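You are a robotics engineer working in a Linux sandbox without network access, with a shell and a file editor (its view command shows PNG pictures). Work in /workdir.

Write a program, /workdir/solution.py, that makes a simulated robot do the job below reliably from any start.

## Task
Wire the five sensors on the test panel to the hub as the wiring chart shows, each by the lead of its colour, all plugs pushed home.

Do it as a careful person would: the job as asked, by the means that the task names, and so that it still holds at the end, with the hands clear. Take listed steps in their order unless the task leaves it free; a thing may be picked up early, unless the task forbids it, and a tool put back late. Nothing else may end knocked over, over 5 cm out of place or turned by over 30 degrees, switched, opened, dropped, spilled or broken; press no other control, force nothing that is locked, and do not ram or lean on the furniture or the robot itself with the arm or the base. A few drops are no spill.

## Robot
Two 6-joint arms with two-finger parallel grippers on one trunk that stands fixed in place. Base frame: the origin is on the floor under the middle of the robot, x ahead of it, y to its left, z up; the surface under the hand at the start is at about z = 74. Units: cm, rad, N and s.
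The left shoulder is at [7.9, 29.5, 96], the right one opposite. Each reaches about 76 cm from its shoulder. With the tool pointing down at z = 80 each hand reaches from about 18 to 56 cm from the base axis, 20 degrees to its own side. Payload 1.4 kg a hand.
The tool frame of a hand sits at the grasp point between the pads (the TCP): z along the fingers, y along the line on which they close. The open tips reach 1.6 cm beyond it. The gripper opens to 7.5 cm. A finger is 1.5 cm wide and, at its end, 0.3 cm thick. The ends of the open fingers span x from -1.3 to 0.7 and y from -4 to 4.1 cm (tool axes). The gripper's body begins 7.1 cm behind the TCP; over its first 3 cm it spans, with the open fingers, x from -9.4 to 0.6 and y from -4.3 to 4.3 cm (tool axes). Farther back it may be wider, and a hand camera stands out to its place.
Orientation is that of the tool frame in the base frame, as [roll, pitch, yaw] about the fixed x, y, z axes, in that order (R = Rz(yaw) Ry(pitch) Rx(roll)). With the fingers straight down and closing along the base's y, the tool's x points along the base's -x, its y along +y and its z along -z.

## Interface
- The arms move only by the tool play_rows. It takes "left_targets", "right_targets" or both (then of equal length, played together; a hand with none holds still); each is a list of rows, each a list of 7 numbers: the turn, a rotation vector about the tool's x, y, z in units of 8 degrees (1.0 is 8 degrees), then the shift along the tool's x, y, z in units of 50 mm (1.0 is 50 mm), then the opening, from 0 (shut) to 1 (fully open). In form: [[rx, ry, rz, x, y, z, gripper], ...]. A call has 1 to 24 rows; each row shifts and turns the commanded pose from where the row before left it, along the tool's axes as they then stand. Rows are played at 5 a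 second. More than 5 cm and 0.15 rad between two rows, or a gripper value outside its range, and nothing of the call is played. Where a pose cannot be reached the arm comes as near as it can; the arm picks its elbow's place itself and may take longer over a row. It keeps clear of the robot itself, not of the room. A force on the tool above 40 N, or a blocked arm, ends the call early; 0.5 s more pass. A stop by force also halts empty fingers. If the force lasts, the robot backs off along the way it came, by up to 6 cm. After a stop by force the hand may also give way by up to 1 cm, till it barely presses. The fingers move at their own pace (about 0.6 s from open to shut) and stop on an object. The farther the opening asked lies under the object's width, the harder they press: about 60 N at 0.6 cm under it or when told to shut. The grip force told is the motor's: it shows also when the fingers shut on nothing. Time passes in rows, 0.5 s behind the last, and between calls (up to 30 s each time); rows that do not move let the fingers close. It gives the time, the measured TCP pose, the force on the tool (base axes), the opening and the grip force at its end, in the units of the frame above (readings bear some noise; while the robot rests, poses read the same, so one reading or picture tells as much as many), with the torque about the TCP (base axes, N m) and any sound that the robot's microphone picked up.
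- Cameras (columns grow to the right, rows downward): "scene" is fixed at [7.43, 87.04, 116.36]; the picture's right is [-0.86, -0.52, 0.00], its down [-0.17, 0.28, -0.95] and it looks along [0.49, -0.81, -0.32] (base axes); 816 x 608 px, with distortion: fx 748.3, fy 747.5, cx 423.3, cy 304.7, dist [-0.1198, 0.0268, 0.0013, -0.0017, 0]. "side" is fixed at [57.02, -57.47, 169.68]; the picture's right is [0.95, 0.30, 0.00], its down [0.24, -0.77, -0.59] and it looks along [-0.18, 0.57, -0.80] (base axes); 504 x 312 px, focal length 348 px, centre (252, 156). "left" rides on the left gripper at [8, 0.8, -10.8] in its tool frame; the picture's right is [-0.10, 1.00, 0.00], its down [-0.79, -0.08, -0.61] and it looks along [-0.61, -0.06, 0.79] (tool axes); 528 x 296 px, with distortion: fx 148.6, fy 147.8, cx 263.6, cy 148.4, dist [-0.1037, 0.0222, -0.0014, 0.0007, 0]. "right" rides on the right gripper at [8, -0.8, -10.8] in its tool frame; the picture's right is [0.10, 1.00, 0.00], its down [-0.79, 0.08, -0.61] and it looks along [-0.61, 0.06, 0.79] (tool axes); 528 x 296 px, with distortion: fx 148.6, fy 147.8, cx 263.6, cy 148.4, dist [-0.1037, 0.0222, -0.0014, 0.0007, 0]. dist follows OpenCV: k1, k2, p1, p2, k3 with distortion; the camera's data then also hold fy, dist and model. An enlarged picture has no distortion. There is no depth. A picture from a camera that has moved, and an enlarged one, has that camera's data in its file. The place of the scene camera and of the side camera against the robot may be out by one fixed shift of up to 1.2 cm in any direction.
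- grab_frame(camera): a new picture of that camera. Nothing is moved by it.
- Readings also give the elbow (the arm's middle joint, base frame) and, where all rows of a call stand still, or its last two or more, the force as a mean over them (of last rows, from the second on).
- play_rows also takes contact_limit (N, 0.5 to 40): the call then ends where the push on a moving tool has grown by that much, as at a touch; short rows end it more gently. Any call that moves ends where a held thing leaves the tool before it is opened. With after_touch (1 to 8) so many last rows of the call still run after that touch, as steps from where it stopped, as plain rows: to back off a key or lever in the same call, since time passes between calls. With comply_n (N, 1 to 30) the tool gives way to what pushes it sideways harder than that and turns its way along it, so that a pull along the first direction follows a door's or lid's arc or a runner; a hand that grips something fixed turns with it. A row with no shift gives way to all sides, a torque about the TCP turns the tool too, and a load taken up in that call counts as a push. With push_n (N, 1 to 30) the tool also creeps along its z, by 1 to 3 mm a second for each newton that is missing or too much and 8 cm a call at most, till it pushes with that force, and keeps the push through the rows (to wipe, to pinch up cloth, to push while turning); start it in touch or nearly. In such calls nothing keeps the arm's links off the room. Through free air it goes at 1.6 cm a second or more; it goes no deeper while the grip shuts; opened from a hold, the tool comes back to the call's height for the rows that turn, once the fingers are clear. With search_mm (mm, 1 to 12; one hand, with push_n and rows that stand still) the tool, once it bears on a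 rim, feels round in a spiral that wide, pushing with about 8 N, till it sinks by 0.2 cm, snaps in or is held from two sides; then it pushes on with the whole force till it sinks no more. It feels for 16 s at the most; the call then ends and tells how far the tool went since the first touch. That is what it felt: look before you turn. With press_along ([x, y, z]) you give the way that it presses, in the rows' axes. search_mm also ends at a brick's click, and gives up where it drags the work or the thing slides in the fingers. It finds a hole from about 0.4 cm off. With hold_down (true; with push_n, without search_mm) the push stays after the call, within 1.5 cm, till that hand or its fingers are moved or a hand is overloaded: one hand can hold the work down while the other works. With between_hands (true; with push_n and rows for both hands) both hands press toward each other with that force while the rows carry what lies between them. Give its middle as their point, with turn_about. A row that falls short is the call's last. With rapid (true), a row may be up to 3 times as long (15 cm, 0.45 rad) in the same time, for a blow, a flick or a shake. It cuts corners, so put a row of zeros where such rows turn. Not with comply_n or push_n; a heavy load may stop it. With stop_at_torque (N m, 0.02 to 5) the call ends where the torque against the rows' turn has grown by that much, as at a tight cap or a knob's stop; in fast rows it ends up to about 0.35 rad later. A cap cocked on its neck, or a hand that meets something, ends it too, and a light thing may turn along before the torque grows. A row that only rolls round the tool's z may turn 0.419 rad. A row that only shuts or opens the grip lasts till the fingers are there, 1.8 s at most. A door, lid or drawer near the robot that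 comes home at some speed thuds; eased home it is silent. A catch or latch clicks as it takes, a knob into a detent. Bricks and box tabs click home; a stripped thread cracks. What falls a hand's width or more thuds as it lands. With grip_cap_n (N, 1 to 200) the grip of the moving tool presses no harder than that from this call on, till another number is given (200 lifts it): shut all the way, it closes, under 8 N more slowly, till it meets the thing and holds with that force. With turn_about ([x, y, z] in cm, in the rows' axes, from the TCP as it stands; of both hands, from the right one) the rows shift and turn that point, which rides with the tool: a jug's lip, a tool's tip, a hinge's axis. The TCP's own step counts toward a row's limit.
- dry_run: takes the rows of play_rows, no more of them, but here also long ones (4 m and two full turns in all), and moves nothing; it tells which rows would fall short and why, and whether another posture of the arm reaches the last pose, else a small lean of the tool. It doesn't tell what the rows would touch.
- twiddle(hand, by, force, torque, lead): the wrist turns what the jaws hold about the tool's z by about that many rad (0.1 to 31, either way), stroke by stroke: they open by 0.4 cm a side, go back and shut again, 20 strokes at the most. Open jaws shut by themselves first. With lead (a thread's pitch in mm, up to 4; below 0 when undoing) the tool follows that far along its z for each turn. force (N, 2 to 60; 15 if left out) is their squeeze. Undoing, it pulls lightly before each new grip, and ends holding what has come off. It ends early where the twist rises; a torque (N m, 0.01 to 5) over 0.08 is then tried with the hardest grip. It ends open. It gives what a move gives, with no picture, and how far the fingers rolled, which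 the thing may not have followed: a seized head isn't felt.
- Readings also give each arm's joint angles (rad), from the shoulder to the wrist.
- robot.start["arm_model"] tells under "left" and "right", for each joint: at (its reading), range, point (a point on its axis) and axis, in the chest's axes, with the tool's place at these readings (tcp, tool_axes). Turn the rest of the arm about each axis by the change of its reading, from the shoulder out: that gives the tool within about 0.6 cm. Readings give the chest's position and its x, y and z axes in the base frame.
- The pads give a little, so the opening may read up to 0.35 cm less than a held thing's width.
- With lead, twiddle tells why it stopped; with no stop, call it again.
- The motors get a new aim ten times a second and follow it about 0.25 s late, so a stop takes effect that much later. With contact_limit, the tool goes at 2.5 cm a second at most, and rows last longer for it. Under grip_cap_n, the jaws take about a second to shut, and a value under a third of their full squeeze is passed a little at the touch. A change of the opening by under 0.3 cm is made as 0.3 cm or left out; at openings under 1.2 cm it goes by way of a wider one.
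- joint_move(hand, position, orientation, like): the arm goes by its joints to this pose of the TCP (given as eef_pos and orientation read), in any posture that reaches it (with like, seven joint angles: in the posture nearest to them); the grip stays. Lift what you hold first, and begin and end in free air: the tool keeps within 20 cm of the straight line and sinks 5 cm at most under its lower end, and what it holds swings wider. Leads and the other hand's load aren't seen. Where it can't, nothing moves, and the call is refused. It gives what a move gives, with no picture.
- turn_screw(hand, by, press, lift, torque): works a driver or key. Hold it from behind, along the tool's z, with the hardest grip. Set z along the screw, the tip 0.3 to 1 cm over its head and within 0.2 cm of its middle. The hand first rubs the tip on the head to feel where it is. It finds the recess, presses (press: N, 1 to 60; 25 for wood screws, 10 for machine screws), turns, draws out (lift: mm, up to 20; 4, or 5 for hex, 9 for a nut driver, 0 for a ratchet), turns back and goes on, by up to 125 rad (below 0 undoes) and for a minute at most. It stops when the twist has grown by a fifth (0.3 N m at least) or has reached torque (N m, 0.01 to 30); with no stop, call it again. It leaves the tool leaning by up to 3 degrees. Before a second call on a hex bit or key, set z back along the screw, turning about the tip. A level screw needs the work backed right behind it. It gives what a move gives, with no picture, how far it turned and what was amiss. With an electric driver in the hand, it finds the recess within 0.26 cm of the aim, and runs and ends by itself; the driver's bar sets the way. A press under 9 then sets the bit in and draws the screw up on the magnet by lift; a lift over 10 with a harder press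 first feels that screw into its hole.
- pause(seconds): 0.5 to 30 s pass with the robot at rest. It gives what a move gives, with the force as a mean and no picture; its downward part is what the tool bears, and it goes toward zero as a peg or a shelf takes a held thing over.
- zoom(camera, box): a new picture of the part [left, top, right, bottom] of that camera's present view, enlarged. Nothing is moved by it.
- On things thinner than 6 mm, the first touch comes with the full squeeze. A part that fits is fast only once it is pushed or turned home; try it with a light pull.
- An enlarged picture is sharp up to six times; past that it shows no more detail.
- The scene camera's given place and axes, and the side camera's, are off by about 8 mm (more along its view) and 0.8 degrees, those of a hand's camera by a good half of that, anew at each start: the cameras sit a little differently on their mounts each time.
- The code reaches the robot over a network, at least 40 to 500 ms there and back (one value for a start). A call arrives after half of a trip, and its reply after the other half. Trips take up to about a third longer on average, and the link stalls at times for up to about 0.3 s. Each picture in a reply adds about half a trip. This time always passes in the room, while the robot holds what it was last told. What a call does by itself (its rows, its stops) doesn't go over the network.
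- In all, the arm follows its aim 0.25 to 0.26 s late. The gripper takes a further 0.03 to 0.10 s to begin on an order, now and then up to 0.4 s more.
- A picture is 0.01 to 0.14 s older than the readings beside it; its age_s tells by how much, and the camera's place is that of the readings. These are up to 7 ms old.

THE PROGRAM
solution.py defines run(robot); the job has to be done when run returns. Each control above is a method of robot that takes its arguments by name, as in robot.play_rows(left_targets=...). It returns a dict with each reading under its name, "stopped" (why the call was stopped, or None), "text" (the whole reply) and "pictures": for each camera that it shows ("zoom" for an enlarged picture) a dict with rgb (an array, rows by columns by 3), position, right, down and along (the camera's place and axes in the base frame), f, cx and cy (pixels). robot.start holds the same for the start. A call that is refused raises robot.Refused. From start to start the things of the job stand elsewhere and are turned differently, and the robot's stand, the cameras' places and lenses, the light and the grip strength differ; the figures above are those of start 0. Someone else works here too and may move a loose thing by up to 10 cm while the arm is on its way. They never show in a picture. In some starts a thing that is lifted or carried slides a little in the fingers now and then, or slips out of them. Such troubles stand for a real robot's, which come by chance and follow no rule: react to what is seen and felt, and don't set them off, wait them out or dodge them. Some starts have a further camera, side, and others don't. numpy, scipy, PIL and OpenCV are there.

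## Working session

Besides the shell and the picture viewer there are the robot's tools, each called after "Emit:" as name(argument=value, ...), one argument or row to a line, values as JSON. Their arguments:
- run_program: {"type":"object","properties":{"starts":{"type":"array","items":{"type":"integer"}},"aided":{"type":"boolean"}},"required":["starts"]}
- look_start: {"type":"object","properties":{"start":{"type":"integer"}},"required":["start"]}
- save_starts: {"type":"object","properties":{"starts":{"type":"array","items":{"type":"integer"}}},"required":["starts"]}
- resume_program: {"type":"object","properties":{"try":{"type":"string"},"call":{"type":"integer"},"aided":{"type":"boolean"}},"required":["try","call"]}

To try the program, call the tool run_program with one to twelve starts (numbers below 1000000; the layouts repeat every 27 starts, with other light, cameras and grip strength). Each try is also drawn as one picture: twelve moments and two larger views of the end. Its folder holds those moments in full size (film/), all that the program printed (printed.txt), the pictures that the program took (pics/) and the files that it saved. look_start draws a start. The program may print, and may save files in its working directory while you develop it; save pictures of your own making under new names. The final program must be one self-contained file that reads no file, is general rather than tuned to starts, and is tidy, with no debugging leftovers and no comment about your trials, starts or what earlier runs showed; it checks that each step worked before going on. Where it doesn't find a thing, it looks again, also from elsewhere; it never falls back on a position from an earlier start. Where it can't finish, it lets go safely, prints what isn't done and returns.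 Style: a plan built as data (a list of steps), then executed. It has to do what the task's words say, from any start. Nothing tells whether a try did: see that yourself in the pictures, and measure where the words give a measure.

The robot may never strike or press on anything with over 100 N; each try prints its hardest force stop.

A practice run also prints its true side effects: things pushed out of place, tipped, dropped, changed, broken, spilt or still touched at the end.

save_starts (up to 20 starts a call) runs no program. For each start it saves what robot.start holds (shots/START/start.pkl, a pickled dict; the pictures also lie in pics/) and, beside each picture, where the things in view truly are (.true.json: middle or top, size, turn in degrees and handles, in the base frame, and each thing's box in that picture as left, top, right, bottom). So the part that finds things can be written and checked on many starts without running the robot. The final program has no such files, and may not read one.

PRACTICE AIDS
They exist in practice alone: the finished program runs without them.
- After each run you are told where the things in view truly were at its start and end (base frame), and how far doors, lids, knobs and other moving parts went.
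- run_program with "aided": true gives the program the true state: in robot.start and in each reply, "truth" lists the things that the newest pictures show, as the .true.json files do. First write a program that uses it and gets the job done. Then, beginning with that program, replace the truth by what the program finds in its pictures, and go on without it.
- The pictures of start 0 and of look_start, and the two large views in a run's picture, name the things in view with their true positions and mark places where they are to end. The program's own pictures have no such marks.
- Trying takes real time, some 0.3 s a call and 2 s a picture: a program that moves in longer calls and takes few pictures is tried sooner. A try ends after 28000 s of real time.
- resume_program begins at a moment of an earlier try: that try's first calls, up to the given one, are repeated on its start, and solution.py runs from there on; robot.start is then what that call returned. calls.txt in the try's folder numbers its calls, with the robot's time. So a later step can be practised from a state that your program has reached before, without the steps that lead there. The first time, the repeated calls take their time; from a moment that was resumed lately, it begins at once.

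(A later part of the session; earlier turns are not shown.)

```bash
cd /workdir; cat src/f_bench.py src/g_hands.py
```

```text
Sighting = namedtuple("Sighting", "colour plug picture")
Load = namedtuple("Load", "side colour grasp gap")
TILT = rad(38)
OVER_ALL = 15.0
STATIONS = [(-10, 0), (-10, 24), (-10, -24), (-10, 44), (-10, -44), (8, 36), (8, -40),
            (-20, 12), (-20, -12), (-20, 36), (-20, -36), (-3, 12), (-3, -12)]


def grasp_of(tilt=TILT, along=0.0, yaw=0.0):
    """The pose of a hand in the frame of the plug that it holds."""
    axes = tool_axes(yaw, tilt)
    return pose(axes, [along, 0, -0.7] - 0.1 * heading(yaw) - axes @ FINGERTIP)


def along_of(grasp):
    return carry(grasp, FINGERTIP)[0]


GRASP = grasp_of()


def hand_outline(opening):
    """Points on the fingers, the body and the camera of a hand, in its own frame."""
    tips = np.array([[x, y * (opening / 2 + 0.3), 1.5] for x in (0.6, -1.2) for y in (-1, 1)])
    roots = np.array([[x, y * 4.3, -7.1] for x in (0.6, -9.4) for y in (-1, 1)])
    body = list(product((-9.4, -4.5, 0.6), (-4.5, 0, 4.5), (-7.1, -12, -18)))
    return np.r_[np.linspace(tips, roots, 8).reshape(-1, 3), body, list(product((6, 10), (-2.5, 2.5), (-9, -13)))]


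class Bench:
    """What is known of the things on the table, and how the hands get about among them and look at them."""

    def __init__(self, robot):
        self.rig = Rig(robot)
        self.chart, self.wiring, self.seated, self.load = None, {}, {}, None
        self.plugs = {colour: [] for colour in COLOURS}
        self.hints, self.laid, self.misses = {}, {}, []

    def at(self, x, y, height):
        """The point at this place before the panel and this height over the table."""
        return carry(self.rig.panel, [x, y, height - SOCKET_HEIGHT])

    def place_of(self, frame):
        return carry(inverse(self.rig.panel), frame[:3, 3]) + SOCKET_HEIGHT * UP

    def lying(self, x, y, height=RADIUS, yaw=0.0, pitch=0.0):
        """The pose of a plug at this place before the panel."""
        return aimed(self.at(x, y, height), yaw_of(self.rig.panel) + yaw, pitch)

    def seat(self, socket, out=0.0, up=0.0):
        return self.lying(-NOSE - out, SOCKETS[socket], SOCKET_HEIGHT + up)

    def boxes(self):
        fixed = [(self.rig.panel, PANEL_BOX)] + [(self.chart, CHART_BOX)] * (self.chart is not None)
        return fixed + [(self.seat(socket), ([-3.5, -0.9, -0.9], [2.2, 0.9, 0.9])) for socket in self.seated]

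    def is_free(self, side, hand, room=0.06):
        """Whether an arm reaches a pose without touching the panel, the chart or a seated plug."""
        points = carry(hand, hand_outline(3.0))
        for frame, (low, high) in self.boxes():
            local = carry(inverse(frame), points)
            if ((local > low) & (local < high)).all(1).any():
                return False
        return self.rig.reaches(side, hand, room)

    def blocked(self, side, hands, room=0.03):
        """How many poses on the way through these an arm cannot take."""
        return sum(not self.is_free(side, hand, room) for hand in sweep(hands, 5))

    def sides_for(self, point):
        return sorted(SIDES, key=lambda side: -SIDES[side] * point[1])

    def travel(self, side, goal, opening=None):
        """Take an empty hand to a pose, over everything on the table, with the other hand out of the way."""
        other = "left" if side == "right" else "right"
        if np.linalg.norm(self.rig.hand(other)[:3, 3] - self.parking(other)[:3, 3]) > 4:
            self.cross(other, self.parking(other))
        self.cross(side, goal, opening)

    def parking(self, side):
        return stance([28, 42 * SIDES[side], self.rig.table + 22], 0, 0)

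    def gate(self, side, hand):
        """A pose above everything on the table from which an arm gets straight to this one."""
        inward = unit((self.rig.arms[side].points[0] - hand[:3, 3]) * [1, 1, 0])
        gates = [shifted(hand, UP * max(0, self.rig.table + height - hand[2, 3]) + inward * way)
                 for way in (0, 4, -4, 8) for height in (OVER_ALL, 11)]
        return next((gate for gate in gates if not self.blocked(side, [hand, gate])), gates[0])

    def route(self, side, goal):
        here = self.rig.hand(side)
        if np.linalg.norm(here[:2, 3] - goal[:2, 3]) < 2 and abs(wrap(lean_of(here)[0] - lean_of(goal)[0])) < 0.3:
            return [here, goal]
        start, end = self.gate(side, here), self.gate(side, goal)
        middles = [stance([38, np.mean([start[1, 3], end[1, 3]] + [25 * SIDES[side]] * weight), self.rig.table + 19], 0, rad(tilt))
                   for weight in (1, 4) for tilt in (20, 38)]
        ways = [[start, end]] + [[start, middle, end] for middle in middles]
        way = next((way for way in ways if not self.blocked(side, way)), None)
        return [here, *(way or min(ways, key=lambda way: self.blocked(side, way, 0.0))), goal]

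    def cross(self, side, goal, opening=None):
        for _ in range(3):
            stop = self.rig.move(side, *sweep(self.route(side, goal), 4.2), opening=opening, step=4.8)
            if stop:
                raise Failed(f"the {side} hand was stopped on its way ({stop})")
            if np.linalg.norm(self.rig.hand(side)[:3, 3] - goal[:3, 3]) < 3:
                return
        raise Failed(f"the {side} hand did not get where it was sent")

    def look_down(self, point):
        """A picture of the table about a point, from above."""
        for side, (share, tilt) in product(self.sides_for(point), ((0, 0), (0.5, 0), (0.5, 10), (1, 10), (1, 20))):
            arm = self.rig.arms[side]
            yaw = share * np.arctan2(*(point - arm.points[0])[1::-1])
            eye = point + 28 * (UP - heading(yaw) * np.tan(rad(15 + tilt)))
            goal = stance(eye - tool_axes(yaw, rad(tilt)) @ arm.camera[:3, 3], yaw, rad(tilt))
            if self.is_free(side, goal):
                self.travel(side, goal, opening=2.4)
                return self.rig.look(side, point, 2.2)
        return None

    def sightings(self, picture, colour):
        """The loose plugs of a colour in a picture just taken, each confirmed by an enlarged one."""
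        rig, eye, hand = self.rig, picture.frame[:3, 3], self.rig.hand(picture.side)

        def visible(points):
            start, ends = carry(inverse(hand), eye), carry(inverse(hand), points)
            _, y, z = (start + (ends - start) * (FINGERTIP[0] - start[0]) / np.minimum(ends[:, :1] - start[0], -1e-3)).T
            hidden = (z < 1.8) & (abs(y) < rig.gap(picture.side) / 2 + 1.2 - 0.4 * z)
            return ~np.any([hidden] + [crosses(*box, eye, points) for box in self.boxes()], 0)

        found = []
        for _, rough in find_plugs(picture, colour, rig.table + RADIUS, visible)[:4]:
            close = rig.look(picture.side, rough[:3, 3], 5)
            score, plug = match_plug(close, colour, rough[:3, 3], yaw_of(rough) + rad(np.arange(-12, 13, 4.0)), 0.5)
            plug, clearness = fit_plug(close, colour, plug)
            if score > 0.6 and clearness > 0.4 and score + clearness > 1.25:
                found.append((score + clearness, Sighting(colour, plug, close)))
            if sum(merit > 1.5 for merit, _ in found) >= self.loose_ends(colour):
                break
        return [sighting for _, sighting in sorted(found, key=lambda pair: -pair[0])]

    def loose_ends(self, colour):
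        return 2 - list(self.seated.values()).count(colour)

    def others(self, plug, colours=COLOURS):
        """The loose plugs of these colours, as last seen, but for this one."""
        return [other for colour in colours for other in self.plugs[colour] if np.linalg.norm((other - plug)[:3, 3]) > 1.4]

    def note(self, found, new):
        """Add those sightings to a list that show further plugs."""
        for sighting in new:
            if all(np.linalg.norm(sighting.plug[:3, 3] - old.plug[:3, 3]) > 1.4 for old in found):
                found.append(sighting)
        del found[self.loose_ends(found[0].colour) if found else 0:]

    def search(self, colour):
        """The loose plugs of a colour, looked for where they should be and then all over the table."""
        hint = self.hints.get(colour, self.at(-10, 0, 0)) * [1, 1, 0] + self.rig.table * UP
        points = [hint, hint + [-6, 7, 0]] + sorted((self.at(x, y, 0) for x, y in STATIONS), key=lambda p: np.linalg.norm(p - hint))
        found = []
        for point in points:
            was_found = bool(found)
            picture = self.look_down(found[0].plug[:3, 3] - [2, 0, RADIUS] if found else point)
            self.note(found, self.sightings(picture, colour) if picture else [])
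            if was_found or len(found) == self.loose_ends(colour):
                self.remember(colour, found)
                return found
        raise Failed(f"no loose {colour} plug is to be seen")

    def remember(self, colour, found):
        self.plugs[colour] = [sighting.plug for sighting in found]
        self.hints[colour] = np.mean([plug[:3, 3] for plug in self.plugs[colour]], 0)

    def depth_in(self, picture, socket, colour):
        """How far a plug of this colour stands out from its seat, or None if the picture shows none there."""
        seat = self.seat(socket)
        fits = [fit_plug(picture, colour, self.seat(socket, out)) for out in (0, 0.8)]
        plug, clearness = max(fits, key=lambda fit: fit[1])
        offset = (inverse(seat) @ plug)[:3, 3]
        return -offset[0] if clearness > 0.3 and abs(offset[1]) < 0.35 else None


TOUCH = 0.13
RIM_BLUR = 0.17


def opening_for(sighting, grasp):
    return free_opening(sighting.picture, sighting.colour, sighting.plug, along_of(grasp))


def has_missed(bench, hand):
    """Whether the fingers have already failed to get a plug from about this pose."""
    finger = [FINGERTIP, [0, 0, -4]]
    return any(np.linalg.norm(carry(hand, finger) - carry(miss, finger), axis=1).sum() < 2 for miss in bench.misses)


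def size_up(bench, side, sighting, grasp):
    """Bring a hand over a plug, with a look at it from aside and one from behind: its pose, and whether it rests on the table."""
    rig, colour, rough = bench.rig, sighting.colour, sighting.plug
    above = shifted(rough @ grasp, 7 * UP)
    across = rough[:3, 1] * np.sign(rough[:3, 1] @ (rig.arms[side].points[0] - rough[:3, 3]))
    views = [shifted(above, 2 * UP + way * across) for way in (12, -12, 8, -8)]
    views = [view for view in views if not bench.blocked(side, [above, view])
             and not any(crosses(*box, carry(view, rig.arms[side].camera[:3, 3]), rough[:3, 3]) for box in bench.boxes())]
    bench.travel(side, (views + [above])[0], max(opening_for(sighting, grasp), 2.2))
    aside = rig.look(side, rough[:3, 3], 4)
    rig.move(side, above)
    if rig.sight_panel(rig.look(side, bench.at(0, np.clip(bench.place_of(rough)[1], -12, 8), SOCKET_HEIGHT), 2)):
        aside.frame = rig.camera(aside)
    behind = rig.look(side, rough[:3, 3], 3)
    plug, clearness, rests = place_plug(sighting.picture, aside, behind, colour, rough)
    if clearness < 0.36:
        raise Failed(f"the {colour} plug is no longer seen where it lay")
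    return plug, rests, behind


def take(bench, side, sighting, grasp):
    """Close in on a plug by sight, grip it and lift it a little."""
    rig, colour = bench.rig, sighting.colour
    bench.misses.append(sighting.plug @ grasp)
    plug, rests, picture = size_up(bench, side, sighting, grasp)
    goals = [aimed(plug[:3, 3], yaw_of(plug), share * pitch_of(plug)) @ grasp for share in (1, 0.6, 0)]
    goal = next((goal for goal in goals if bench.is_free(side, goal)), goals[-1])
    settle(rig, side, shifted(goal, 2.3 * UP), 0.3)
    floor = rig.table + TOUCH if rests else carry(goal, FINGERTIP)[2]
    rig.move(side, shifted(goal, (floor - (0.85 if rests else 0.4) - carry(goal, FINGERTIP)[2]) * UP), step=0.4, contact_limit=5)
    short = carry(rig.hand(side), FINGERTIP)[2] - floor
    if short > 0.9:
        raise Failed(f"the fingers stopped {short:.1f} cm short of the {colour} plug")
    gap = rig.grip(side, 0, rows=3)
    if not (1.2 < gap < 1.55 if along_of(grasp) > REAR else 0.1 < gap < 0.95):
        raise Failed(f"the fingers closed to {gap:.1f} cm on the {colour} plug")
    if rests:
        plug = along_ray(picture, plug, carry(rig.hand(side), FINGERTIP)[2] - TOUCH + resting_height(plug))
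    held = inverse(rig.hand(side)) @ plug
    held = pose(turn([0, rotvec(held @ grasp)[1], 0]) @ grasp[:3, :3].T, held[:3, 3] * [1, 0, 1])
    bench.load = Load(side, colour, inverse(held), gap)
    bench.misses.pop()
    bench.plugs[colour] = bench.others(sighting.plug, [colour])
    back = -1.5 * (bench.place_of(plug)[0] > -5) * rig.panel[:3, 0]
    haul(bench, [shifted(plug, back + 0.3 * UP), shifted(plug, back + 3 * UP)])


def settle(rig, side, goal, tolerance):
    """Go to a pose, and once more if friction has left the hand off it sideways."""
    for _ in range(3):
        rig.move(side, goal)
        if np.linalg.norm((rig.hand(side) - goal)[:2, 3]) < tolerance:
            break


def hand_path(bench, plugs):
    return sweep([bench.rig.hand(bench.load.side)] + [plug @ bench.load.grasp for plug in plugs], 2.5)


def haul(bench, plugs, rest=1):
    """Carry the held plug through these poses."""
    side, colour, grasp, gap = bench.load
    stop = bench.rig.move(side, *hand_path(bench, plugs), rest=rest)
    bench.hints[colour] = (bench.rig.hand(side) @ inverse(grasp))[:3, 3]
    if bench.rig.gap(side) < gap - min(0.3, gap / 2):
        bench.load = None
        raise Failed(f"the {colour} plug slipped out of the fingers")
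    if stop:
        raise Failed(f"the hand was stopped while it carried the {colour} plug ({stop})")


def low_way(bench, start, end):
    """Poses for a plug that goes from start to above end, around the panel and over the cables."""
    (x0, y0, _), (x1, y1, _) = bench.place_of(start), bench.place_of(end)
    yaws = [yaw_of(inverse(bench.rig.panel) @ plug) for plug in (start, end)]
    over = 4 * (x0 > 0)
    return [bench.lying(x0, y0, 7 + over, yaws[0]), bench.lying(min(x0, -8), y0, 9 + over, yaws[0]),
            bench.lying(min(x1, -8), y1, 9, yaws[1]), bench.lying(x1, y1, 7.5, yaws[1])]


def high_way(bench, side, grasp, start, end, landing):
    """Poses for a plug that is lifted till its lead hangs free and let down so that its mate lands at a
    place along the panel; None if the arm cannot do that."""
    (x0, y0, _), (x1, y1, _) = bench.place_of(start), bench.place_of(end)
    yaws = [yaw_of(inverse(bench.rig.panel) @ plug) for plug in (start, end)]
    height = 41 if bench.seated else 37

    def hanging(x, ys):
        plugs = (bench.lying(x, y, height, rad(yaw), rad(pitch)) for y in ys for yaw in (0, 20, -20, 35, -35, 50, -50) for pitch in (15, 30))
        return list(islice((plug for plug in plugs if bench.is_free(side, plug @ grasp)), 3))

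    for over, lifted in product(hanging(-10 if bench.seated else x1 + 3, [landing]), hanging(min(x0, -10), [y0, y0 + 6 * np.sign(landing - y0)])):
        way = [bench.lying(x0, y0, 7, yaws[0]), lifted, over, shifted(over, (28 - height) * UP),
               bench.lying(min(x1, -8) - 2, y1, 12, yaws[1]), bench.lying(x1, y1, 7, yaws[1])]
        if not bench.blocked(side, [plug @ grasp for plug in way]):
            return way
    return None


def follow(bench, way):
    """Carry the held plug along a way; a lead that hangs free first stops swinging."""
    if bench.place_of(way[2])[2] > 30:
        haul(bench, way[:3], rest=8)
        bench.plugs[bench.load.colour] = [bench.lying(*bench.place_of(way[2])[:2] - [5, 0])]
        way = way[3:]
    haul(bench, way)


def put_down(bench, spot):
    rig, (side, colour, grasp, _) = bench.rig, bench.load
    haul(bench, [shifted(spot, 2 * UP)])
    rig.move(side, shifted(spot @ grasp, -0.6 * UP), step=0.4, contact_limit=5)
    bench.load, bench.laid[colour] = None, spot
    bench.plugs[colour].append(spot)
    let_go(bench, side, 3.0)


def let_go(bench, side, opening):
    bench.rig.grip(side, opening)
    bench.rig.move(side, shifted(bench.rig.hand(side), [-0.5, 0, 7]))


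def line_up(bench, socket, bias):
    """Bring the held plug's tip to the mouth of a socket, by sight of the panel and of the plug."""
    rig, side, colour = bench.rig, bench.load.side, bench.load.colour
    pictures = []
    for out in (4.0, 2.8, 1.8, 1.8, 1.8):
        rig.move(side, bench.seat(socket, out, bias) @ bench.load.grasp)
        picture = rig.look(side, (rig.hand(side) @ inverse(bench.load.grasp))[:3, 3], 2.5)
        is_sighted = rig.sight_panel(picture)
        pictures = pictures[-1:] + [picture]
        held = [seen.frame @ inverse(rig.arms[side].camera) @ inverse(bench.load.grasp) for seen in pictures]
        slide, clearness = fit_held(pictures, colour, held)
        if clearness > 0.5 and abs(slide[5] - RIM_BLUR) > 0.2:
            bench.load = bench.load._replace(grasp=shifted(bench.load.grasp, (RIM_BLUR - slide[5]) * UP))
        tip = carry(inverse(bench.seat(socket, 0, bias)) @ rig.hand(side) @ inverse(bench.load.grasp), [TIP, 0, 0])
        if out < 2 and is_sighted and np.linalg.norm(tip[1:]) < 0.13:
            return True
    return np.linalg.norm(tip[1:]) < 0.3


def push_in(bench, socket):
    """Push the held plug into a socket till it snaps home, and let go of it."""
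    rig, side, colour = bench.rig, bench.load.side, bench.load.colour
    for bias, force in ((0.0, 29), (0.2, 32), (-0.2, 32)):
        if line_up(bench, socket, bias):
            snaps = rig.snaps
            rig.move(side, bench.seat(socket, 0, bias) @ bench.load.grasp, step=0.5)
            rig.press(side, bench.seat(socket)[:3, 3], rig.panel[:3, 0], force * np.array([0.25, 0.5, 0.75, 1, 1, 1, 1, 0.65, 0.3, 0, 0]))
            if rig.snaps > snaps:
                bench.load, bench.seated[socket] = None, colour
                let_go(bench, side, 2.4)
                return
        haul(bench, [bench.seat(socket, 3)])
    raise Failed(f"the {colour} plug did not snap into {socket}")
```

```bash
cd /workdir; cat src/d_plug.py src/x_dev2.py src/x_hook.py; cat brief.py
```

```text
# A plug's frame: origin in the middle of its coloured body, x toward its tip.
RADIUS, REAR, COLLAR, NOSE, TIP = 0.76, -0.9, 1.08, 2.2, 3.15
HUES = {"orange": (21, 13, 0.7), "yellow": (49, 14, 0.7), "green": (137, 25, 0.5), "purple": (277, 27, 0.48)}
COLOURS = [*HUES, "black"]


def tint(picture, colour):
    """A map that is higher by about 1 on a lead of this colour than around it."""
    if colour not in picture.tints:
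        hue, saturation, value = cv2.split(cv2.cvtColor(picture.smooth, cv2.COLOR_RGB2HSV))
        if colour == "black":
            dark, grey = -np.log(value + 0.05) / 0.6, 1 - ramp(saturation, 0.2, 0.4) * ramp(value, 0.2, 0.45)
            grey = cv2.erode(grey, np.ones((3, 3))) + 1e-4
            around = cv2.GaussianBlur(dark * grey, (0, 0), 12) / cv2.GaussianBlur(grey, (0, 0), 12)
            picture.tints[colour] = grey * dark + (1 - grey) * around
        else:
            middle, width, full = HUES[colour]
            picture.tints[colour] = ramp(abs(hue - middle), width + 3, width - 3) * ramp(saturation, 0.3 * full, full)
    return picture.tints[colour]


def spots(alongs, acrosses, radius=0.0):
    """Places (along, across, toward the viewer) on or beside a plug."""
    return np.array([[s, w, np.sqrt(max(radius ** 2 - w ** 2, 0))] for s in alongs for w in acrosses])


COLOURED = [spots((-0.7, -0.2, 0.3, 0.8), (w,), RADIUS) for w in (-0.52, 0, 0.52)]
RELIEF = [spots((-1.6, -2.0, -2.4), (w,), 0.3) for w in (-0.12, 0.12)]
BESIDE = [spots((-0.7, 0, 0.7), (1.0, 1.15)), spots((-0.7, 0, 0.7), (-1.0, -1.15)), spots((-2.0, -2.4), (-0.72, 0.72))]
METAL = [spots((1.35, 1.9), (w,), RADIUS) for w in (-0.35, 0, 0.35)]
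SNOUT = [spots((2.65, 2.95), (-0.15, 0.15), 0.4), spots((2.9, 3.2), (-0.7, 0.7))]


def match_plug(picture, colour, centre, yaws, span):
    """The best match (score up to 1, pose) for a level plug near centre, with one of these yaws."""
    steps = np.linspace(-span, span, int(max(5, span * 10 + 1)))
    places = centre + np.array([[x, y, 0] for x in steps for y in steps])
    along, view = np.c_[np.cos(yaws), np.sin(yaws), 0 * yaws], unit(picture.frame[:3, 3] - centre)
    across = unit(np.cross(view, along))
    axes = np.stack([along, across, np.cross(along, across)], 1)

    def seen(parts, colour=colour):
        return [sample(tint(picture, colour), picture.project(places[:, None, None] + part @ axes), np.nan) for part in parts]

    inner, outer, (nose, cheeks) = seen(COLOURED), seen(BESIDE), seen(SNOUT, "black")
    inner[1] = np.maximum(inner[1], np.minimum(inner[0], inner[2]))
    inner.append(np.max(seen(RELIEF), 0))
    outer.append(np.min(seen(METAL), 0))
    low = np.minimum(outer[0].mean(2), outer[1].mean(2))[..., None]
    contrast = np.maximum(np.mean(inner[:3], (0, 3))[..., None] - low, 0.7)
    faults = [ramp((part - low) / contrast, 0.7, 0.3).mean(2) for part in inner]
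    faults += [ramp((part - low) / contrast, 0.3, 0.75).mean(2) for part in outer]
    faults.append(ramp(nose.mean(2) - cheeks.mean(2), 0.6, 0) * ramp(abs(along @ view), 0.9, 0.6))
    centred = np.mean(inner[:3], (0, 3)) - np.mean([part.mean(2) for part in outer], 0)
    score = np.nan_to_num(0.98 - np.sum(faults, 0) / 3 + 0.02 * centred)
    place, yaw = np.unravel_index(score.argmax(), score.shape)
    return score.max(), pose(turn([0, 0, yaws[yaw]]), places[place])


def find_plugs(picture, colour, height, visible):
    """All plugs of a colour that lie at this height where visible(points) holds: (score, pose), best first."""
    eye, cell = picture.frame[:3, 3], 0.2
    x, y = np.meshgrid(*[np.arange(-45, 45, cell) + eye[k] for k in (0, 1)])
    plane = np.dstack([x, y, 0 * x + height])
    pixels = picture.project(plane)
    seen = sample(tint(picture, colour), pixels)
    blob = cv2.GaussianBlur(cv2.morphologyEx(seen, cv2.MORPH_OPEN, np.ones((4, 4))), (0, 0), 2.5)
    blob -= cv2.morphologyEx(blob, cv2.MORPH_OPEN, np.ones((15, 15)))
    tops = (blob == cv2.dilate(blob, np.ones((5, 5)))) & (blob > 0.15) & picture.inside(pixels, 8)
    centres = plane[tops][np.argsort(-blob[tops])]
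    matches = [match_plug(picture, colour, centre, rad(np.arange(0, 360, 12.0)), 0.8) for centre in centres[visible(centres)][:30]]
    plugs = []
    for score, plug in sorted(matches, key=lambda match: -match[0]):
        if score > 0.4 and all(np.linalg.norm(plug[:3, 3] - other[:3, 3]) > 1.4 for _, other in plugs):
            plugs.append(match_plug(picture, colour, plug[:3, 3], yaw_of(plug) + rad(np.arange(-9, 10, 3.0)), 0.2))
    return sorted([match for match in plugs if match[0] > 0.55], key=lambda match: -match[0])


def plug_edges(eye, colour, held):
    """Points on the edges that a plug shows to an eye in its frame, the ways out across them, and which bound what colour.

    A black plug's lower edges are left out, as they merge with its shadow.
    """
    reach, ahead = np.hypot(eye[1], eye[2]), np.array([1.0, 0, 0])
    facing, limb = np.arctan2(eye[2], eye[1]), np.arccos(min(RADIUS / reach, 0.7))
    edges = []

    def add(alongs, radius, angles, outward, inside):
        for x, angle in product(alongs, angles):
            radial = np.array([0, np.cos(facing + angle), np.sin(facing + angle)])
            point = x * ahead + radius * radial
            out = unit(np.cross(np.cross(ahead, radial) if outward else ahead, eye - point))
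            if outward or colour != "black" or radial[2] > -0.3 or x > NOSE:
                edges.append((point, out * np.sign(out @ (outward * ahead if outward else radial)), inside))

    if held:
        add([REAR], RADIUS, rad(np.r_[95:160:8, 265:200:-8]), -1, colour)
    else:
        add([COLLAR], RADIUS, rad(np.linspace(-45, 45, 9)), 1, colour)
        add([NOSE], RADIUS, rad(np.linspace(-45, 45, 5)), 1, "metal")
        add(np.linspace(-0.7, 0.9, 5), RADIUS, (-limb, limb), 0, colour)
        add((-1.8, -2.0), 0.35, (-limb, limb), 0, colour)
        add((-2.2, -2.4), 0.31, (-limb, limb), 0, colour)
        add((1.4, 1.9), RADIUS, (-limb, limb), 0, "metal")
        add((2.8, 3.05) if abs(eye[0]) < reach else (), 0.38, (-limb, limb), 0, "black")
    return [np.array(column) for column in zip(*edges)]


def edge_strengths(picture, colour, plugs, blur, held):
    """How clearly each edge of a plug shows (0 to 1), for each of these poses."""
    eye = carry(inverse(plugs[len(plugs) // 2]), picture.frame[:3, 3])
    points, outs, inside = plug_edges(eye, colour, held)
    width = max(blur, 1.3 * np.linalg.norm(eye) / picture.f)
    inner, outer = (picture.project((points + k * width * outs) @ plugs[:, :3, :3].swapaxes(1, 2) + plugs[:, None, :3, 3])
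                    for k in (-1, 1))
    steps = abs(np.log((sample(picture.smooth, inner, np.nan) + 0.1) / (sample(picture.smooth, outer, np.nan) + 0.1))).max(-1)
    for name in {colour, "black"}:
        steps = np.where(inside == name, sample(tint(picture, name), inner, np.nan) - sample(tint(picture, name), outer, np.nan), steps)
    return np.nan_to_num(np.tanh(1.5 * np.maximum(steps, 0)))


def climb(score, steps, rounds):
    """Search, from coarse to fine, for the twist that scores best; steps are the first steps of its six parts."""
    best = np.zeros(6)
    for count, scale in rounds:
        grid = np.array(list(product(*[np.arange(-count, count + 1) * step * scale if step else [0] for step in steps])))
        scores = score(best + grid, scale)
        best = best + grid[scores.argmax()]
    return best, scores.max()


def twists(sixes):
    frames = np.tile(np.eye(4), (len(sixes), 1, 1))
    frames[:, :3, :3], frames[:, :3, 3] = Rotation.from_rotvec(sixes[:, :3]).as_matrix(), sixes[:, 3:]
    return frames


def fit_held(pictures, colour, guesses):
    """How a held plug is off from its poses guessed for these pictures (a twist), and how clearly it shows."""
    def score(sixes, scale):
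        seen = [edge_strengths(picture, colour, guess @ twists(sixes), 0.08 * scale, True)
                for picture, guess in zip(pictures, guesses)]
        return np.mean(seen, (0, 2)) - 0.03 * np.sum((sixes[:, 3:] / [0.5, 0.2, 0.7]) ** 2, 1)

    return climb(score, [0, 0, 0, 0.15, 0.02, 0.1], [(8, 1), (2, 0.5), (2, 0.25)])


def fit_plug(picture, colour, guess, turns=(0, 5)):
    """A plug's pose near guess, by its edges, and how clearly it shows; turns are the steps of pitch and yaw."""
    def score(sixes, scale):
        return edge_strengths(picture, colour, guess @ twists(sixes), 0.16 * scale, False).mean(1)

    six, clearness = climb(score, [0, *rad(turns), 0.25, 0.16, 0], [(3, 1), (2, 0.5), (2, 0.25)])
    return guess @ twist(six), clearness


def resting_height(plug):
    """The height of a plug's middle over the table, when it lies level or is tipped onto one of its ends."""
    return RADIUS * np.cos(pitch_of(plug)) + max(-end * np.sin(pitch_of(plug)) for end in (REAR, NOSE))


def along_ray(picture, plug, height):
    """The pose at another height that looks the same in a picture."""
    ray = picture.frame[:3, 3] - plug[:3, 3]
    return shifted(plug, ray * (height - plug[2, 3]) / ray[2])


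def height_from(first, plug, second, same):
    """The height at which the lines of sight from two pictures, each to a pose that fits it, pass closest."""
    rays = np.c_[first.frame[:3, 3] - plug[:3, 3], second.frame[:3, 3] - same[:3, 3]]
    return plug[2, 3] + rays[2, 0] * np.linalg.lstsq(rays, (same - plug)[:3, 3], rcond=None)[0][0]


def place_plug(steep, aside, behind, colour, plug):
    """The pose of a plug, how clearly it shows and whether it rests on the table.

    The steep picture shows it as if it lay level on the table. The one from aside tells its pitch and
    the one from behind its yaw; it counts as raised only if both pairs of pictures say so.
    """
    table, heights = plug[2, 3] - RADIUS, plug[2, 3] + np.arange(-0.8, 4.1, 0.4)

    def best_fit(picture, guesses, turns):
        fits = [fit_plug(picture, colour, guess, turns) for guess in guesses]
        return max(fits, key=lambda fit: fit[1] - 0.02 * np.linalg.norm((fit[0] - plug)[:3, 3]))[0]

    best = best_fit(behind, [along_ray(steep, shifted(plug, y * plug[:3, 1]), z) for z in heights[::2] for y in (-1, 0, 1)], (0, 5))
    leaning = best_fit(aside, [aimed(along_ray(behind, best, z)[:3, 3], yaw_of(best), rad(-5)) for z in heights], (6, 0))
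    best, _ = fit_plug(behind, colour, aimed(best[:3, 3], yaw_of(best), pitch_of(leaning)), (0, 3))
    leaning, clearness = fit_plug(aside, colour, aimed(leaning[:3, 3], yaw_of(best), pitch_of(leaning)), (2, 0))
    DEBUG.append((0, pitch_of(leaning), clearness))
    is_level = clearness < 0.4 or -2.5 < np.degrees(pitch_of(leaning)) < (7.5 if colour == "black" else 3)
    best = aimed(best[:3, 3], yaw_of(best), 0.0 if is_level else pitch_of(leaning))
    height = min(height_from(steep, plug, behind, best), height_from(aside, leaning, behind, best) + 0.25)
    rests = height < table + resting_height(best) + 0.7
    best = along_ray(behind, best, table + resting_height(best) if rests else height)
    return *fit_plug(behind, colour, best, (0, 2)), rests


DEBUG = []


def free_opening(picture, colour, plug, along):
    """How wide the fingers can be, to come down at a place along a plug clear of all other leads; 0 if they cannot."""
    x, y = np.meshgrid(np.arange(-1.2, 1.9, 0.1) + along, np.arange(-30, 31) / 10)
    pixels = picture.project(carry(plug, np.dstack([x, y, 0 * x])))
    seen = {other: sample(tint(picture, other), pixels) for other in COLOURS}
    seen["black"] = (seen["black"] - np.median(seen["black"][abs(y) > 1])) / 2.2
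    foreign = np.max([seen[other] * ((abs(y) > 1) | ((x < COLLAR) & (other not in (colour, "black")))) for other in COLOURS], 0)
    taken = ndimage.binary_opening(foreign > 0.5, np.ones((3, 3)))
    opening = min(2 * abs(y[taken]).min(initial=3) - 0.7, 3.0)
    return opening if opening > 2.0 else 0.0

import pickle, time
np.set_printoptions(precision=2, suppress=True, linewidth=170)
_LOG = open('out.txt', 'w')
_T0 = time.time()
def log(*a):
    print(*a, file=_LOG, flush=True)
class Spy:
    def __init__(s, robot):
        s.r = robot; s.start = robot.start; s.Refused = robot.Refused; s.n = 0; s.truth = robot.start.get('truth'); s.t = 0
    def __getattr__(s, name):
        def f(**k):
            r = getattr(s.r, name)(**k); s.n += 1
            if r.get('truth'): s.truth = r['truth']
            if 'time_s' in r:
                s.t = r['time_s']
                h = 'left' if 'left_targets' in k or k.get('hand') == 'left' else 'right'
                opts = {a: (np.round(b, 2).tolist()) for a, b in k.items() if not a.endswith('targets') and a != 'hand'}
                known = ('time_s', 'left_', 'right_', 'chest', 'left joints', 'right joints')
                extra = [l for l in r['text'].split('\n') if not l.startswith(known)]
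                log(f"  [{s.n} t={s.t} {name} {h[0]} n={len(k.get(h + '_targets', []))} {opts or ''}] {r[h + '_eef_pos']} F={r.get(h + '_mean force', r[h + '_contact_force'])} gap={r[h + '_opening']} {r['stopped'] or ''} {extra or ''}")
            return r
        return f
def snap(rig, name, P, half=10, cams=('scene',)):
    for cam in cams:
        c = rig.robot.start['pictures'][cam]
        d = np.array(P) - c['position']; z = d @ c['along']
        u = c['cx'] + c['f'] * (d @ c['right']) / z; v = c['cy'] + c['f'] * (d @ c['down']) / z
        w = half * c['f'] / z; H, W = c['rgb'].shape[:2]
        r = rig.robot.zoom(camera=cam, box=[int(b) for b in (max(0, u - w), max(0, v - w * H / W), min(W, u + w), min(H, v + w * H / W))])
        cv2.imwrite(f'{name}_{cam}.png', r['pictures']['zoom']['rgb'][..., ::-1])
def keep(picture, name, **more):
    d = {k: v for k, v in picture.__dict__.items() if k not in ('smooth', 'tints')}; d['rgb'] = d['rgb'].astype(np.uint8); d.update(more)
    pickle.dump(d, open(name + '.pkl', 'wb')); cv2.imwrite(name + '.png', d['rgb'][..., ::-1])
def true_plugs(rig, colour):
    return [t for t in rig.robot.truth if t['name'] == colour + ' plug']

# ---- development hooks
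import sys, traceback
N=[0]; TAG=['']; FAILS=[0]; MAXFAIL=4; MAXREAL=2200
class Abort(Exception): pass
def _hook(name, after=None, quiet=False):
    inner=globals()[name]
    def outer(*a, **k):
        old=TAG[0]; TAG[0]=name
        try: r=inner(*a, **k)
        finally: TAG[0]=old
        if after: after(r,*a)
        return r
    outer.__name__=name; globals()[name]=outer
def _step(name):
    inner=globals()[name]
    def outer(bench,*a):
        log('==',name,*a,'call',bench.rig.robot.n,'real',round(time.time()-_T0))
        if FAILS[0]>=MAXFAIL or time.time()-_T0>MAXREAL: raise Abort()
        try: r=inner(bench,*a)
        except Failed as e:
            log('!! FAILED',e); FAILS[0]+=1
            if a and a[0] in COLOURS: snap(bench.rig,f'f{N[0]:03d}',bench.at(-8,bench.place_of(pose(position=bench.hints[a[0]]))[1],3),25)
            raise
        if bench.rig.robot.truth and a[0] in COLOURS: log('   truth',rel(bench,a[0]))
        return r
    outer.__name__=name; globals()[name]=outer
def rel(bench,colour):
    return [(carry(inverse(bench.rig.panel),t['centre']).round(1).tolist(),t['yaw']) for t in true_plugs(bench.rig,colour)]
_shoot=Rig.shoot
def shoot(self,side,box):
    p=_shoot(self,side,box); N[0]+=1; who=sys._getframe(2).f_code.co_name; p.n=N[0]
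    keep(p,f'p{N[0]:03d}_{who}',truth=self.robot.truth,table=self.table,panel=self.panel,hand=self.hand(side),gap=self.gap(side),cam=self.arms[side].camera)
    p.truth=self.robot.truth; return p
Rig.shoot=shoot
_sight=Rig.sight_panel
def sight(self,p,wide=False):
    ok=_sight(self,p,wide)
    if not ok: log('   NO SIGHT',p.n)
    return ok
Rig.sight_panel=sight
def _rel(b,P): return (b.place_of(P).round(1).tolist(),round(np.degrees(yaw_of(P))))
_sightings=Bench.sightings
def sightings(self,p,c):
    r=_sightings(self,p,c)
    if r: log('   saw',p.n,c,[_rel(self,s.plug) for s in r])
    return r
Bench.sightings=sightings
_depth=Bench.depth_in
def depth_in(self,p,s,c):
    r=_depth(self,p,s,c); log('   depth',p.n,s,c,r and round(r,2)); return r
Bench.depth_in=depth_in
def _placed(r,s,a,b,c,P):
    T=min([t for t in b_truth(b) if t['name']==c+' plug'],key=lambda t:np.linalg.norm(t['centre']-r[0][:3,3]),default=None)
    pickle.dump((s.n,a.n,b.n,c,P,T),open(f'q{b.n:03d}.pkl','wb'))
    log('   placed',b.n,c,(inverse(P)@r[0])[:3,3],'pitch %.0f(%.0f,%.2f)'%(np.degrees(pitch_of(r[0])),np.degrees(DEBUG[-1][1]),DEBUG[-1][2]),'clear %.2f'%r[1],'' if r[2] else 'RAISED',T and (T['tilt'],T['centre'][2]))
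def b_truth(p): return p.truth or []
_hook('place_plug',_placed)
_hook('fit_held',lambda r,p,*a: log('   held',p[-1].n,r[0][3:],'%.2f'%r[1]))
_hook('take',lambda r,b,side,s,g: log('   took',side,[k for k,x in enumerate(GRASPS) if np.allclose(x,g)],'open %.1f'%opening_for(s,g),(inverse(b.load.grasp@inverse(g)))[:3,3],'pitch %.0f'%np.degrees(rotvec(b.load.grasp@inverse(g))[1])))
_hook('line_up',lambda r,b,s,bias: log('   lined',r,bias,carry(inverse(b.seat(s))@b.rig.hand(b.load.side)@inverse(b.load.grasp),[TIP,0,0])-[TIP,0,0]))
def _hang(r,b,plugs):
    if b.place_of(plugs[-1])[2]>25 and b.rig.robot.truth:
        snap(b.rig,f'h{N[0]:03d}',plugs[-1][:3,3]-[0,0,18],32); log('   hang',_rel(b,plugs[-1]),rel(b,b.load.colour))
_hook('haul',_hang)
_hook('put_down',lambda r,b,s: log('   put',_rel(b,s)))
_hook('wiring_plan',lambda r,b: log('PLAN',b.wiring,[(s[0].__name__,*s[1:]) for s in r]))
for _n in ('calibrate','read_chart','find_leads','move_lead','plug_in','inspect'): _step(_n)
_run=run
def run(robot):
    spy=Spy(robot)
    try: _run(spy)
    except Abort: print('aborted')
    except Exception: log(traceback.format_exc()); raise
    log('END calls',spy.n,'real',round(time.time()-_T0))
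import sys,re
t=open(f'runs/{sys.argv[1]}/out.txt').read()
a=t.find(sys.argv[2]) if len(sys.argv)>2 else t.find('PLAN'); b=t.find(sys.argv[3],a+5) if len(sys.argv)>3 else len(t)
out=''
for l in t[a:b].split('\n'):
    if l.startswith('  [') : 
        if 'snap' in l: out+=' SNAP'
        continue
    l=re.sub(r'\s+',' ',l).replace(', ',',').replace(',0.8]',']').replace('plug_in ','').replace("'","").strip()
    if l.startswith('held'): w=l.replace('[',' ').replace(']',' ').split(); out+=f' h{w[4]}/{w[5]}'; continue
    if l.startswith('PLAN'): l=l[l.index('}')+1:]
    if l.startswith('truth'): continue
    l=re.sub(r' (yellow|black|green|orange|purple) (?=\[)',' ',l).replace('lined True','L').replace(' open','').replace('clear ','c').replace('pitch ','p')
    out+=('\n' if l.startswith(('==','!!')) else ' |')+re.sub(r' call \d+ real \d+','',l)
print(out)
```

Emit:
run_program(
  starts=[0,6,9,12,17,18],
  aided=true,
)

```text
start 0: the program ran to its end; ended at 527 s after 426 calls; force stops 0; side effects: none; picture: runs/019_start0/film.png
truly, at the start (base frame, cm): yellow lead middle [30.1, 8.0, 74.3]; yellow plug middle [40.3, 4.8, 74.7], turned -122.0 degrees; yellow plug middle [37.2, 0.1, 74.7], turned -123.0 degrees; orange lead middle [36.6, -28.4, 74.3]; orange plug middle [47.0, -26.0, 74.7], turned -92.0 degrees; orange plug middle [46.8, -31.6, 74.7], turned -92.0 degrees; green lead middle [55.1, 32.4, 74.3]; green plug middle [62.8, 39.2, 74.7], turned -57.0 degrees; green plug middle [65.8, 34.5, 74.7], turned -57.0 degrees; purple lead middle [29.8, 20.1, 74.6]; purple plug middle [39.2, 21.0, 74.9], turned 103.0 degrees; purple plug middle [38.9, 15.3, 74.7], turned 56.0 degrees; black lead middle [30.8, -5.2, 74.3]; black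 plug middle [41.4, -6.6, 74.7], turned -113.0 degrees; black plug middle [39.2, -11.8, 74.7], turned -113.0 degrees
truly, at the end (base frame, cm): yellow lead middle [39.2, 18.0, 76.9]; yellow plug middle [47.6, 11.3, 78.0], turned -90.0 degrees; yellow plug middle [47.5, 25.5, 78.1], turned -90.0 degrees; orange lead middle [38.9, 10.0, 76.7]; orange plug middle [47.5, 20.5, 78.0], turned -89.0 degrees; orange plug middle [47.6, -0.1, 78.0], turned -90.0 degrees; green lead middle [39.8, 4.7, 77.6]; green plug middle [47.6, -5.5, 78.0], turned -90.0 degrees; green plug middle [47.6, 15.1, 78.0], turned -89.0 degrees; purple lead middle [42.0, -2.2, 77.2]; purple plug middle [47.6, -10.5, 78.0], turned 90.0 degrees; purple plug middle [47.6, 7.5, 78.0], turned 91.0 degrees; black lead middle [38.6, -5.9, 76.5]; black plug middle [47.6, 3.7, 78.0], turned -90.0 degrees; black plug middle [47.6, -15.5, 78.0], turned -90.0 degrees

start 6: the program ran to its end; ended at 632 s after 478 calls; force stops 0; side effects: none; picture: runs/019_start6/film.png
truly, at the start (base frame, cm): yellow lead middle [31.8, -7.6, 74.3]; yellow plug middle [42.4, -7.3, 74.7], turned -104.0 degrees; yellow plug middle [41.1, -12.7, 74.7], turned -104.0 degrees; orange lead middle [38.5, -37.0, 74.3]; orange plug middle [49.1, -38.2, 74.7], turned -112.0 degrees; orange plug middle [47.0, -43.4, 74.7], turned -112.0 degrees; green lead middle [36.7, 23.2, 74.3]; green plug middle [47.3, 22.7, 74.7], turned -108.0 degrees; green plug middle [45.6, 17.4, 74.7], turned -108.0 degrees; purple lead middle [33.4, 8.7, 74.3]; purple plug middle [44.0, 9.3, 74.7], turned -102.0 degrees; purple plug middle [42.8, 3.8, 74.7], turned -102.0 degrees; black lead middle [36.1, -25.7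, 74.3]; black plug middle [46.6, -23.7, 74.7], turned -94.0 degrees; black plug middle [46.2, -29.3, 74.7], turned -94.0 degrees
truly, at the end (base frame, cm): yellow lead middle [39.2, 2.7, 76.8]; yellow plug middle [47.6, -3.7, 78.0], turned -90.0 degrees; yellow plug middle [47.6, 10.4, 78.0], turned -87.0 degrees; orange lead middle [38.9, -5.0, 76.5]; orange plug middle [47.6, 5.5, 78.0], turned -89.0 degrees; orange plug middle [47.6, -15.1, 78.0], turned -91.0 degrees; green lead middle [39.7, -10.3, 77.5]; green plug middle [47.5, -20.5, 78.0], turned -89.0 degrees; green plug middle [47.6, 0.0, 78.0], turned -88.0 degrees; purple lead middle [39.5, -16.8, 76.9]; purple plug middle [47.5, -25.5, 78.1], turned -90.0 degrees; purple plug middle [47.6, -7.6, 78.0], turned -88.0 degrees; black lead middle [38.5, -21.2, 76.5]; black plug middle [47.6, -11.4, 78.0], turned -88.0 degrees; black plug middle [47.5, -30.5, 78.0], turned -90.0 degrees
plug_in yellow A 1 - the yellow plug did not snap into A

start 9: the program ran to its end; ended at 574 s after 400 calls; force stops 1, the hardest at 40 N; side effects: none; picture: runs/019_start9/film.png
truly, at the start (base frame, cm): yellow lead middle [35.0, -12.5, 74.3]; yellow plug middle [44.8, -8.4, 74.7], turned -83.0 degrees; yellow plug middle [45.6, -13.9, 74.7], turned -83.0 degrees; orange lead middle [32.5, -40.4, 74.3]; orange plug middle [42.4, -36.5, 74.7], turned -83.0 degrees; orange plug middle [43.1, -42.0, 74.7], turned -83.0 degrees; green lead middle [49.6, 25.4, 74.3]; green plug middle [60.2, 26.3, 74.7], turned -101.0 degrees; green plug middle [59.2, 20.7, 74.7], turned -100.0 degrees; purple lead middle [36.5, 1.6, 74.3]; purple plug middle [43.8, 9.4, 74.7], turned -58.0 degrees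; purple plug middle [46.7, 4.6, 74.7], turned -58.0 degrees; black lead middle [34.4, -29.6, 74.3]; black plug middle [41.6, -21.7, 74.7], turned -57.0 degrees; black plug middle [44.6, -26.4, 74.7], turned -57.0 degrees
truly, at the end (base frame, cm): yellow lead middle [39.3, 2.9, 76.7]; yellow plug middle [47.6, -3.7, 78.0], turned -90.0 degrees; yellow plug middle [47.6, 10.5, 78.0], turned -89.0 degrees; orange lead middle [39.0, -5.0, 76.4]; orange plug middle [47.6, 5.5, 78.0], turned -89.0 degrees; orange plug middle [47.6, -15.1, 78.0], turned -91.0 degrees; green lead middle [39.7, -10.2, 77.3]; green plug middle [47.5, -20.5, 78.0], turned -90.0 degrees; green plug middle [47.6, 0.1, 78.0], turned -90.0 degrees; purple lead middle [39.4, -16.7, 76.8]; purple plug middle [47.5, -25.5, 78.0], turned -90.0 degrees; purple plug middle [47.6, -7.5, 78.0], turned -89.0 degrees; black lead middle [38.6, -21.0, 76.4]; black plug middle [47.6, -11.3, 78.0], turned -89.0 degrees; black plug middle [47.5, -30.5, 78.0], turned -91.0 degrees

start 12: the program ran to its end; ended at 489 s after 394 calls; force stops 0; side effects: none; picture: runs/019_start12/film.png
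truly, at the start (base frame, cm): yellow lead middle [33.6, 3.4, 74.3]; yellow plug middle [44.0, 1.2, 74.7], turned -117.0 degrees; yellow plug middle [41.5, -3.8, 74.7], turned -117.0 degrees; orange lead middle [33.0, -22.8, 74.3]; orange plug middle [43.5, -24.8, 74.7], turned -117.0 degrees; orange plug middle [41.0, -29.8, 74.7], turned -117.0 degrees; green lead middle [32.3, 22.0, 74.3]; green plug middle [39.8, 29.1, 74.7], turned -64.0 degrees; green plug middle [43.2, 24.2, 74.7], turned -66.0 degrees; purple lead middle [32.2, 18.0, 74.5]; purple plug middle [42.5, 18.7, 74.8], turned -101.0 degrees; purple plug middle [42.2, 14.2, 74.7], turned -98.0 degrees; black lead middle [32.8, -14.1, 74.3]; black plug middle [43.1, -11.5, 74.7], turned -90.0 degrees; black plug middle [43.1, -17.1, 74.7], turned -90.0 degrees; wiring chart middle [71.1, -3.3, 87.3], turned -81.0 degrees
truly, at the end (base frame, cm): yellow lead middle [39.2, 12.9, 76.8]; yellow plug middle [47.6, 6.3, 78.0], turned -89.0 degrees; yellow plug middle [47.5, 20.5, 78.0], turned -89.0 degrees; orange lead middle [39.0, 4.9, 76.4]; orange plug middle [47.6, 15.5, 78.0], turned -89.0 degrees; orange plug middle [47.6, -5.1, 78.0], turned -90.0 degrees; green lead middle [39.7, -0.2, 77.3]; green plug middle [47.6, -10.5, 78.0], turned -90.0 degrees; green plug middle [47.6, 10.1, 78.0], turned -89.0 degrees; purple lead middle [39.5, -6.7, 76.8]; purple plug middle [47.6, -15.5, 78.0], turned -90.0 degrees; purple plug middle [47.6, 2.5, 78.0], turned -89.0 degrees; black lead middle [38.6, -11.1, 76.5]; black plug middle [47.6, -1.3, 78.0], turned -89.0 degrees; black plug middle [47.5, -20.5, 78.0], turned -90.0 degrees

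start 17: the program ran to its end; ended at 521 s after 408 calls; force stops 0; side effects: none; picture: runs/019_start17/film.png
truly, at the start (base frame, cm): yellow lead middle [38.3, 5.6, 74.3]; yellow plug middle [48.6, 8.4, 74.7], turned -90.0 degrees; yellow plug middle [48.6, 2.8, 74.7], turned -90.0 degrees; orange lead middle [40.0, -19.3, 74.3]; orange plug middle [50.2, -16.2, 74.7], turned -88.0 degrees; orange plug middle [50.3, -21.8, 74.7], turned -88.0 degrees; green lead middle [35.1, 30.2, 74.3]; green plug middle [45.5, 32.3, 74.7], turned -94.0 degrees; green plug middle [45.2, 26.7, 74.7], turned -94.0 degrees; purple lead middle [32.1, 18.7, 74.3]; purple plug middle [42.7, 17.3, 74.7], turned -112.0 degrees; purple plug middle [40.6, 12.2, 74.7], turned -112.0 degrees; black lead middle [39.1, -3.9, 74.3]; black plug middle [49.4, -1.2, 74.7], turned -90.0 degrees; black plug middle [49.4, -6.8, 74.7], turned -90.0 degrees
truly, at the end (base frame, cm): yellow lead middle [44.2, 17.9, 76.8]; yellow plug middle [52.6, 11.3, 78.0], turned -90.0 degrees; yellow plug middle [52.5, 25.5, 78.0], turned -89.0 degrees; orange lead middle [43.9, 10.0, 76.5]; orange plug middle [52.5, 20.5, 78.0], turned -89.0 degrees; orange plug middle [52.6, -0.1, 78.0], turned -90.0 degrees; green lead middle [44.8, 4.8, 77.5]; green plug middle [52.6, -5.5, 78.0], turned -90.0 degrees; green plug middle [52.6, 15.1, 78.0], turned -89.0 degrees; purple lead middle [44.5, -1.7, 76.8]; purple plug middle [52.6, -10.5, 78.0], turned -90.0 degrees; purple plug middle [52.6, 7.5, 78.0], turned -89.0 degrees; black lead middle [43.6, -6.0, 76.5]; black plug middle [52.6, 3.7, 78.0], turned -90.0 degrees; black plug middle [52.6, -15.5, 78.0], turned -90.0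 degrees

start 18: the program ran to its end; ended at 566 s after 429 calls; force stops 0; side effects: none; picture: runs/019_start18/film.png
truly, at the start (base frame, cm): yellow lead middle [39.7, -0.8, 74.5]; yellow plug middle [49.8, 1.8, 74.8], turned -91.0 degrees; yellow plug middle [50.2, -3.7, 74.7], turned -92.0 degrees; orange lead middle [38.1, -24.6, 74.3]; orange plug middle [48.7, -24.6, 74.7], turned -105.0 degrees; orange plug middle [47.3, -30.0, 74.7], turned -105.0 degrees; green lead middle [34.6, 32.6, 74.3]; green plug middle [44.7, 29.2, 74.7], turned -124.0 degrees; green plug middle [41.6, 24.6, 74.7], turned -124.0 degrees; purple lead middle [40.9, 5.2, 74.3]; purple plug middle [49.3, 11.8, 74.7], turned -66.0 degrees; purple plug middle [51.5, 6.7, 74.7], turned -67.0 degrees; black lead middle [41.4, -13.5, 74.3]; black plug middle [52.1, -13.7, 74.7], turned -106.0 degrees; black plug middle [50.5, -19.0, 74.7], turned -106.0 degrees
truly, at the end (base frame, cm): yellow lead middle [44.2, 12.8, 76.7]; yellow plug middle [52.6, 6.3, 78.0], turned -89.0 degrees; yellow plug middle [52.5, 20.5, 78.0], turned -89.0 degrees; orange lead middle [43.9, 4.8, 76.6]; orange plug middle [52.6, 15.4, 78.0], turned -88.0 degrees; orange plug middle [52.6, -5.1, 78.0], turned -90.0 degrees; green lead middle [44.7, -0.3, 77.4]; green plug middle [52.6, -10.5, 78.0], turned -89.0 degrees; green plug middle [52.6, 10.1, 78.0], turned -89.0 degrees; purple lead middle [44.5, -6.8, 76.8]; purple plug middle [52.6, -15.5, 78.0], turned -89.0 degrees; purple plug middle [52.6, 2.5, 78.0], turned -88.0 degrees; black lead middle [43.6, -11.0, 76.6]; black plug middle [52.6, -1.3, 78.0], turned -90.0 degrees; black plug middle [52.5, -20.5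, 78.0], turned -90.0 degrees
```

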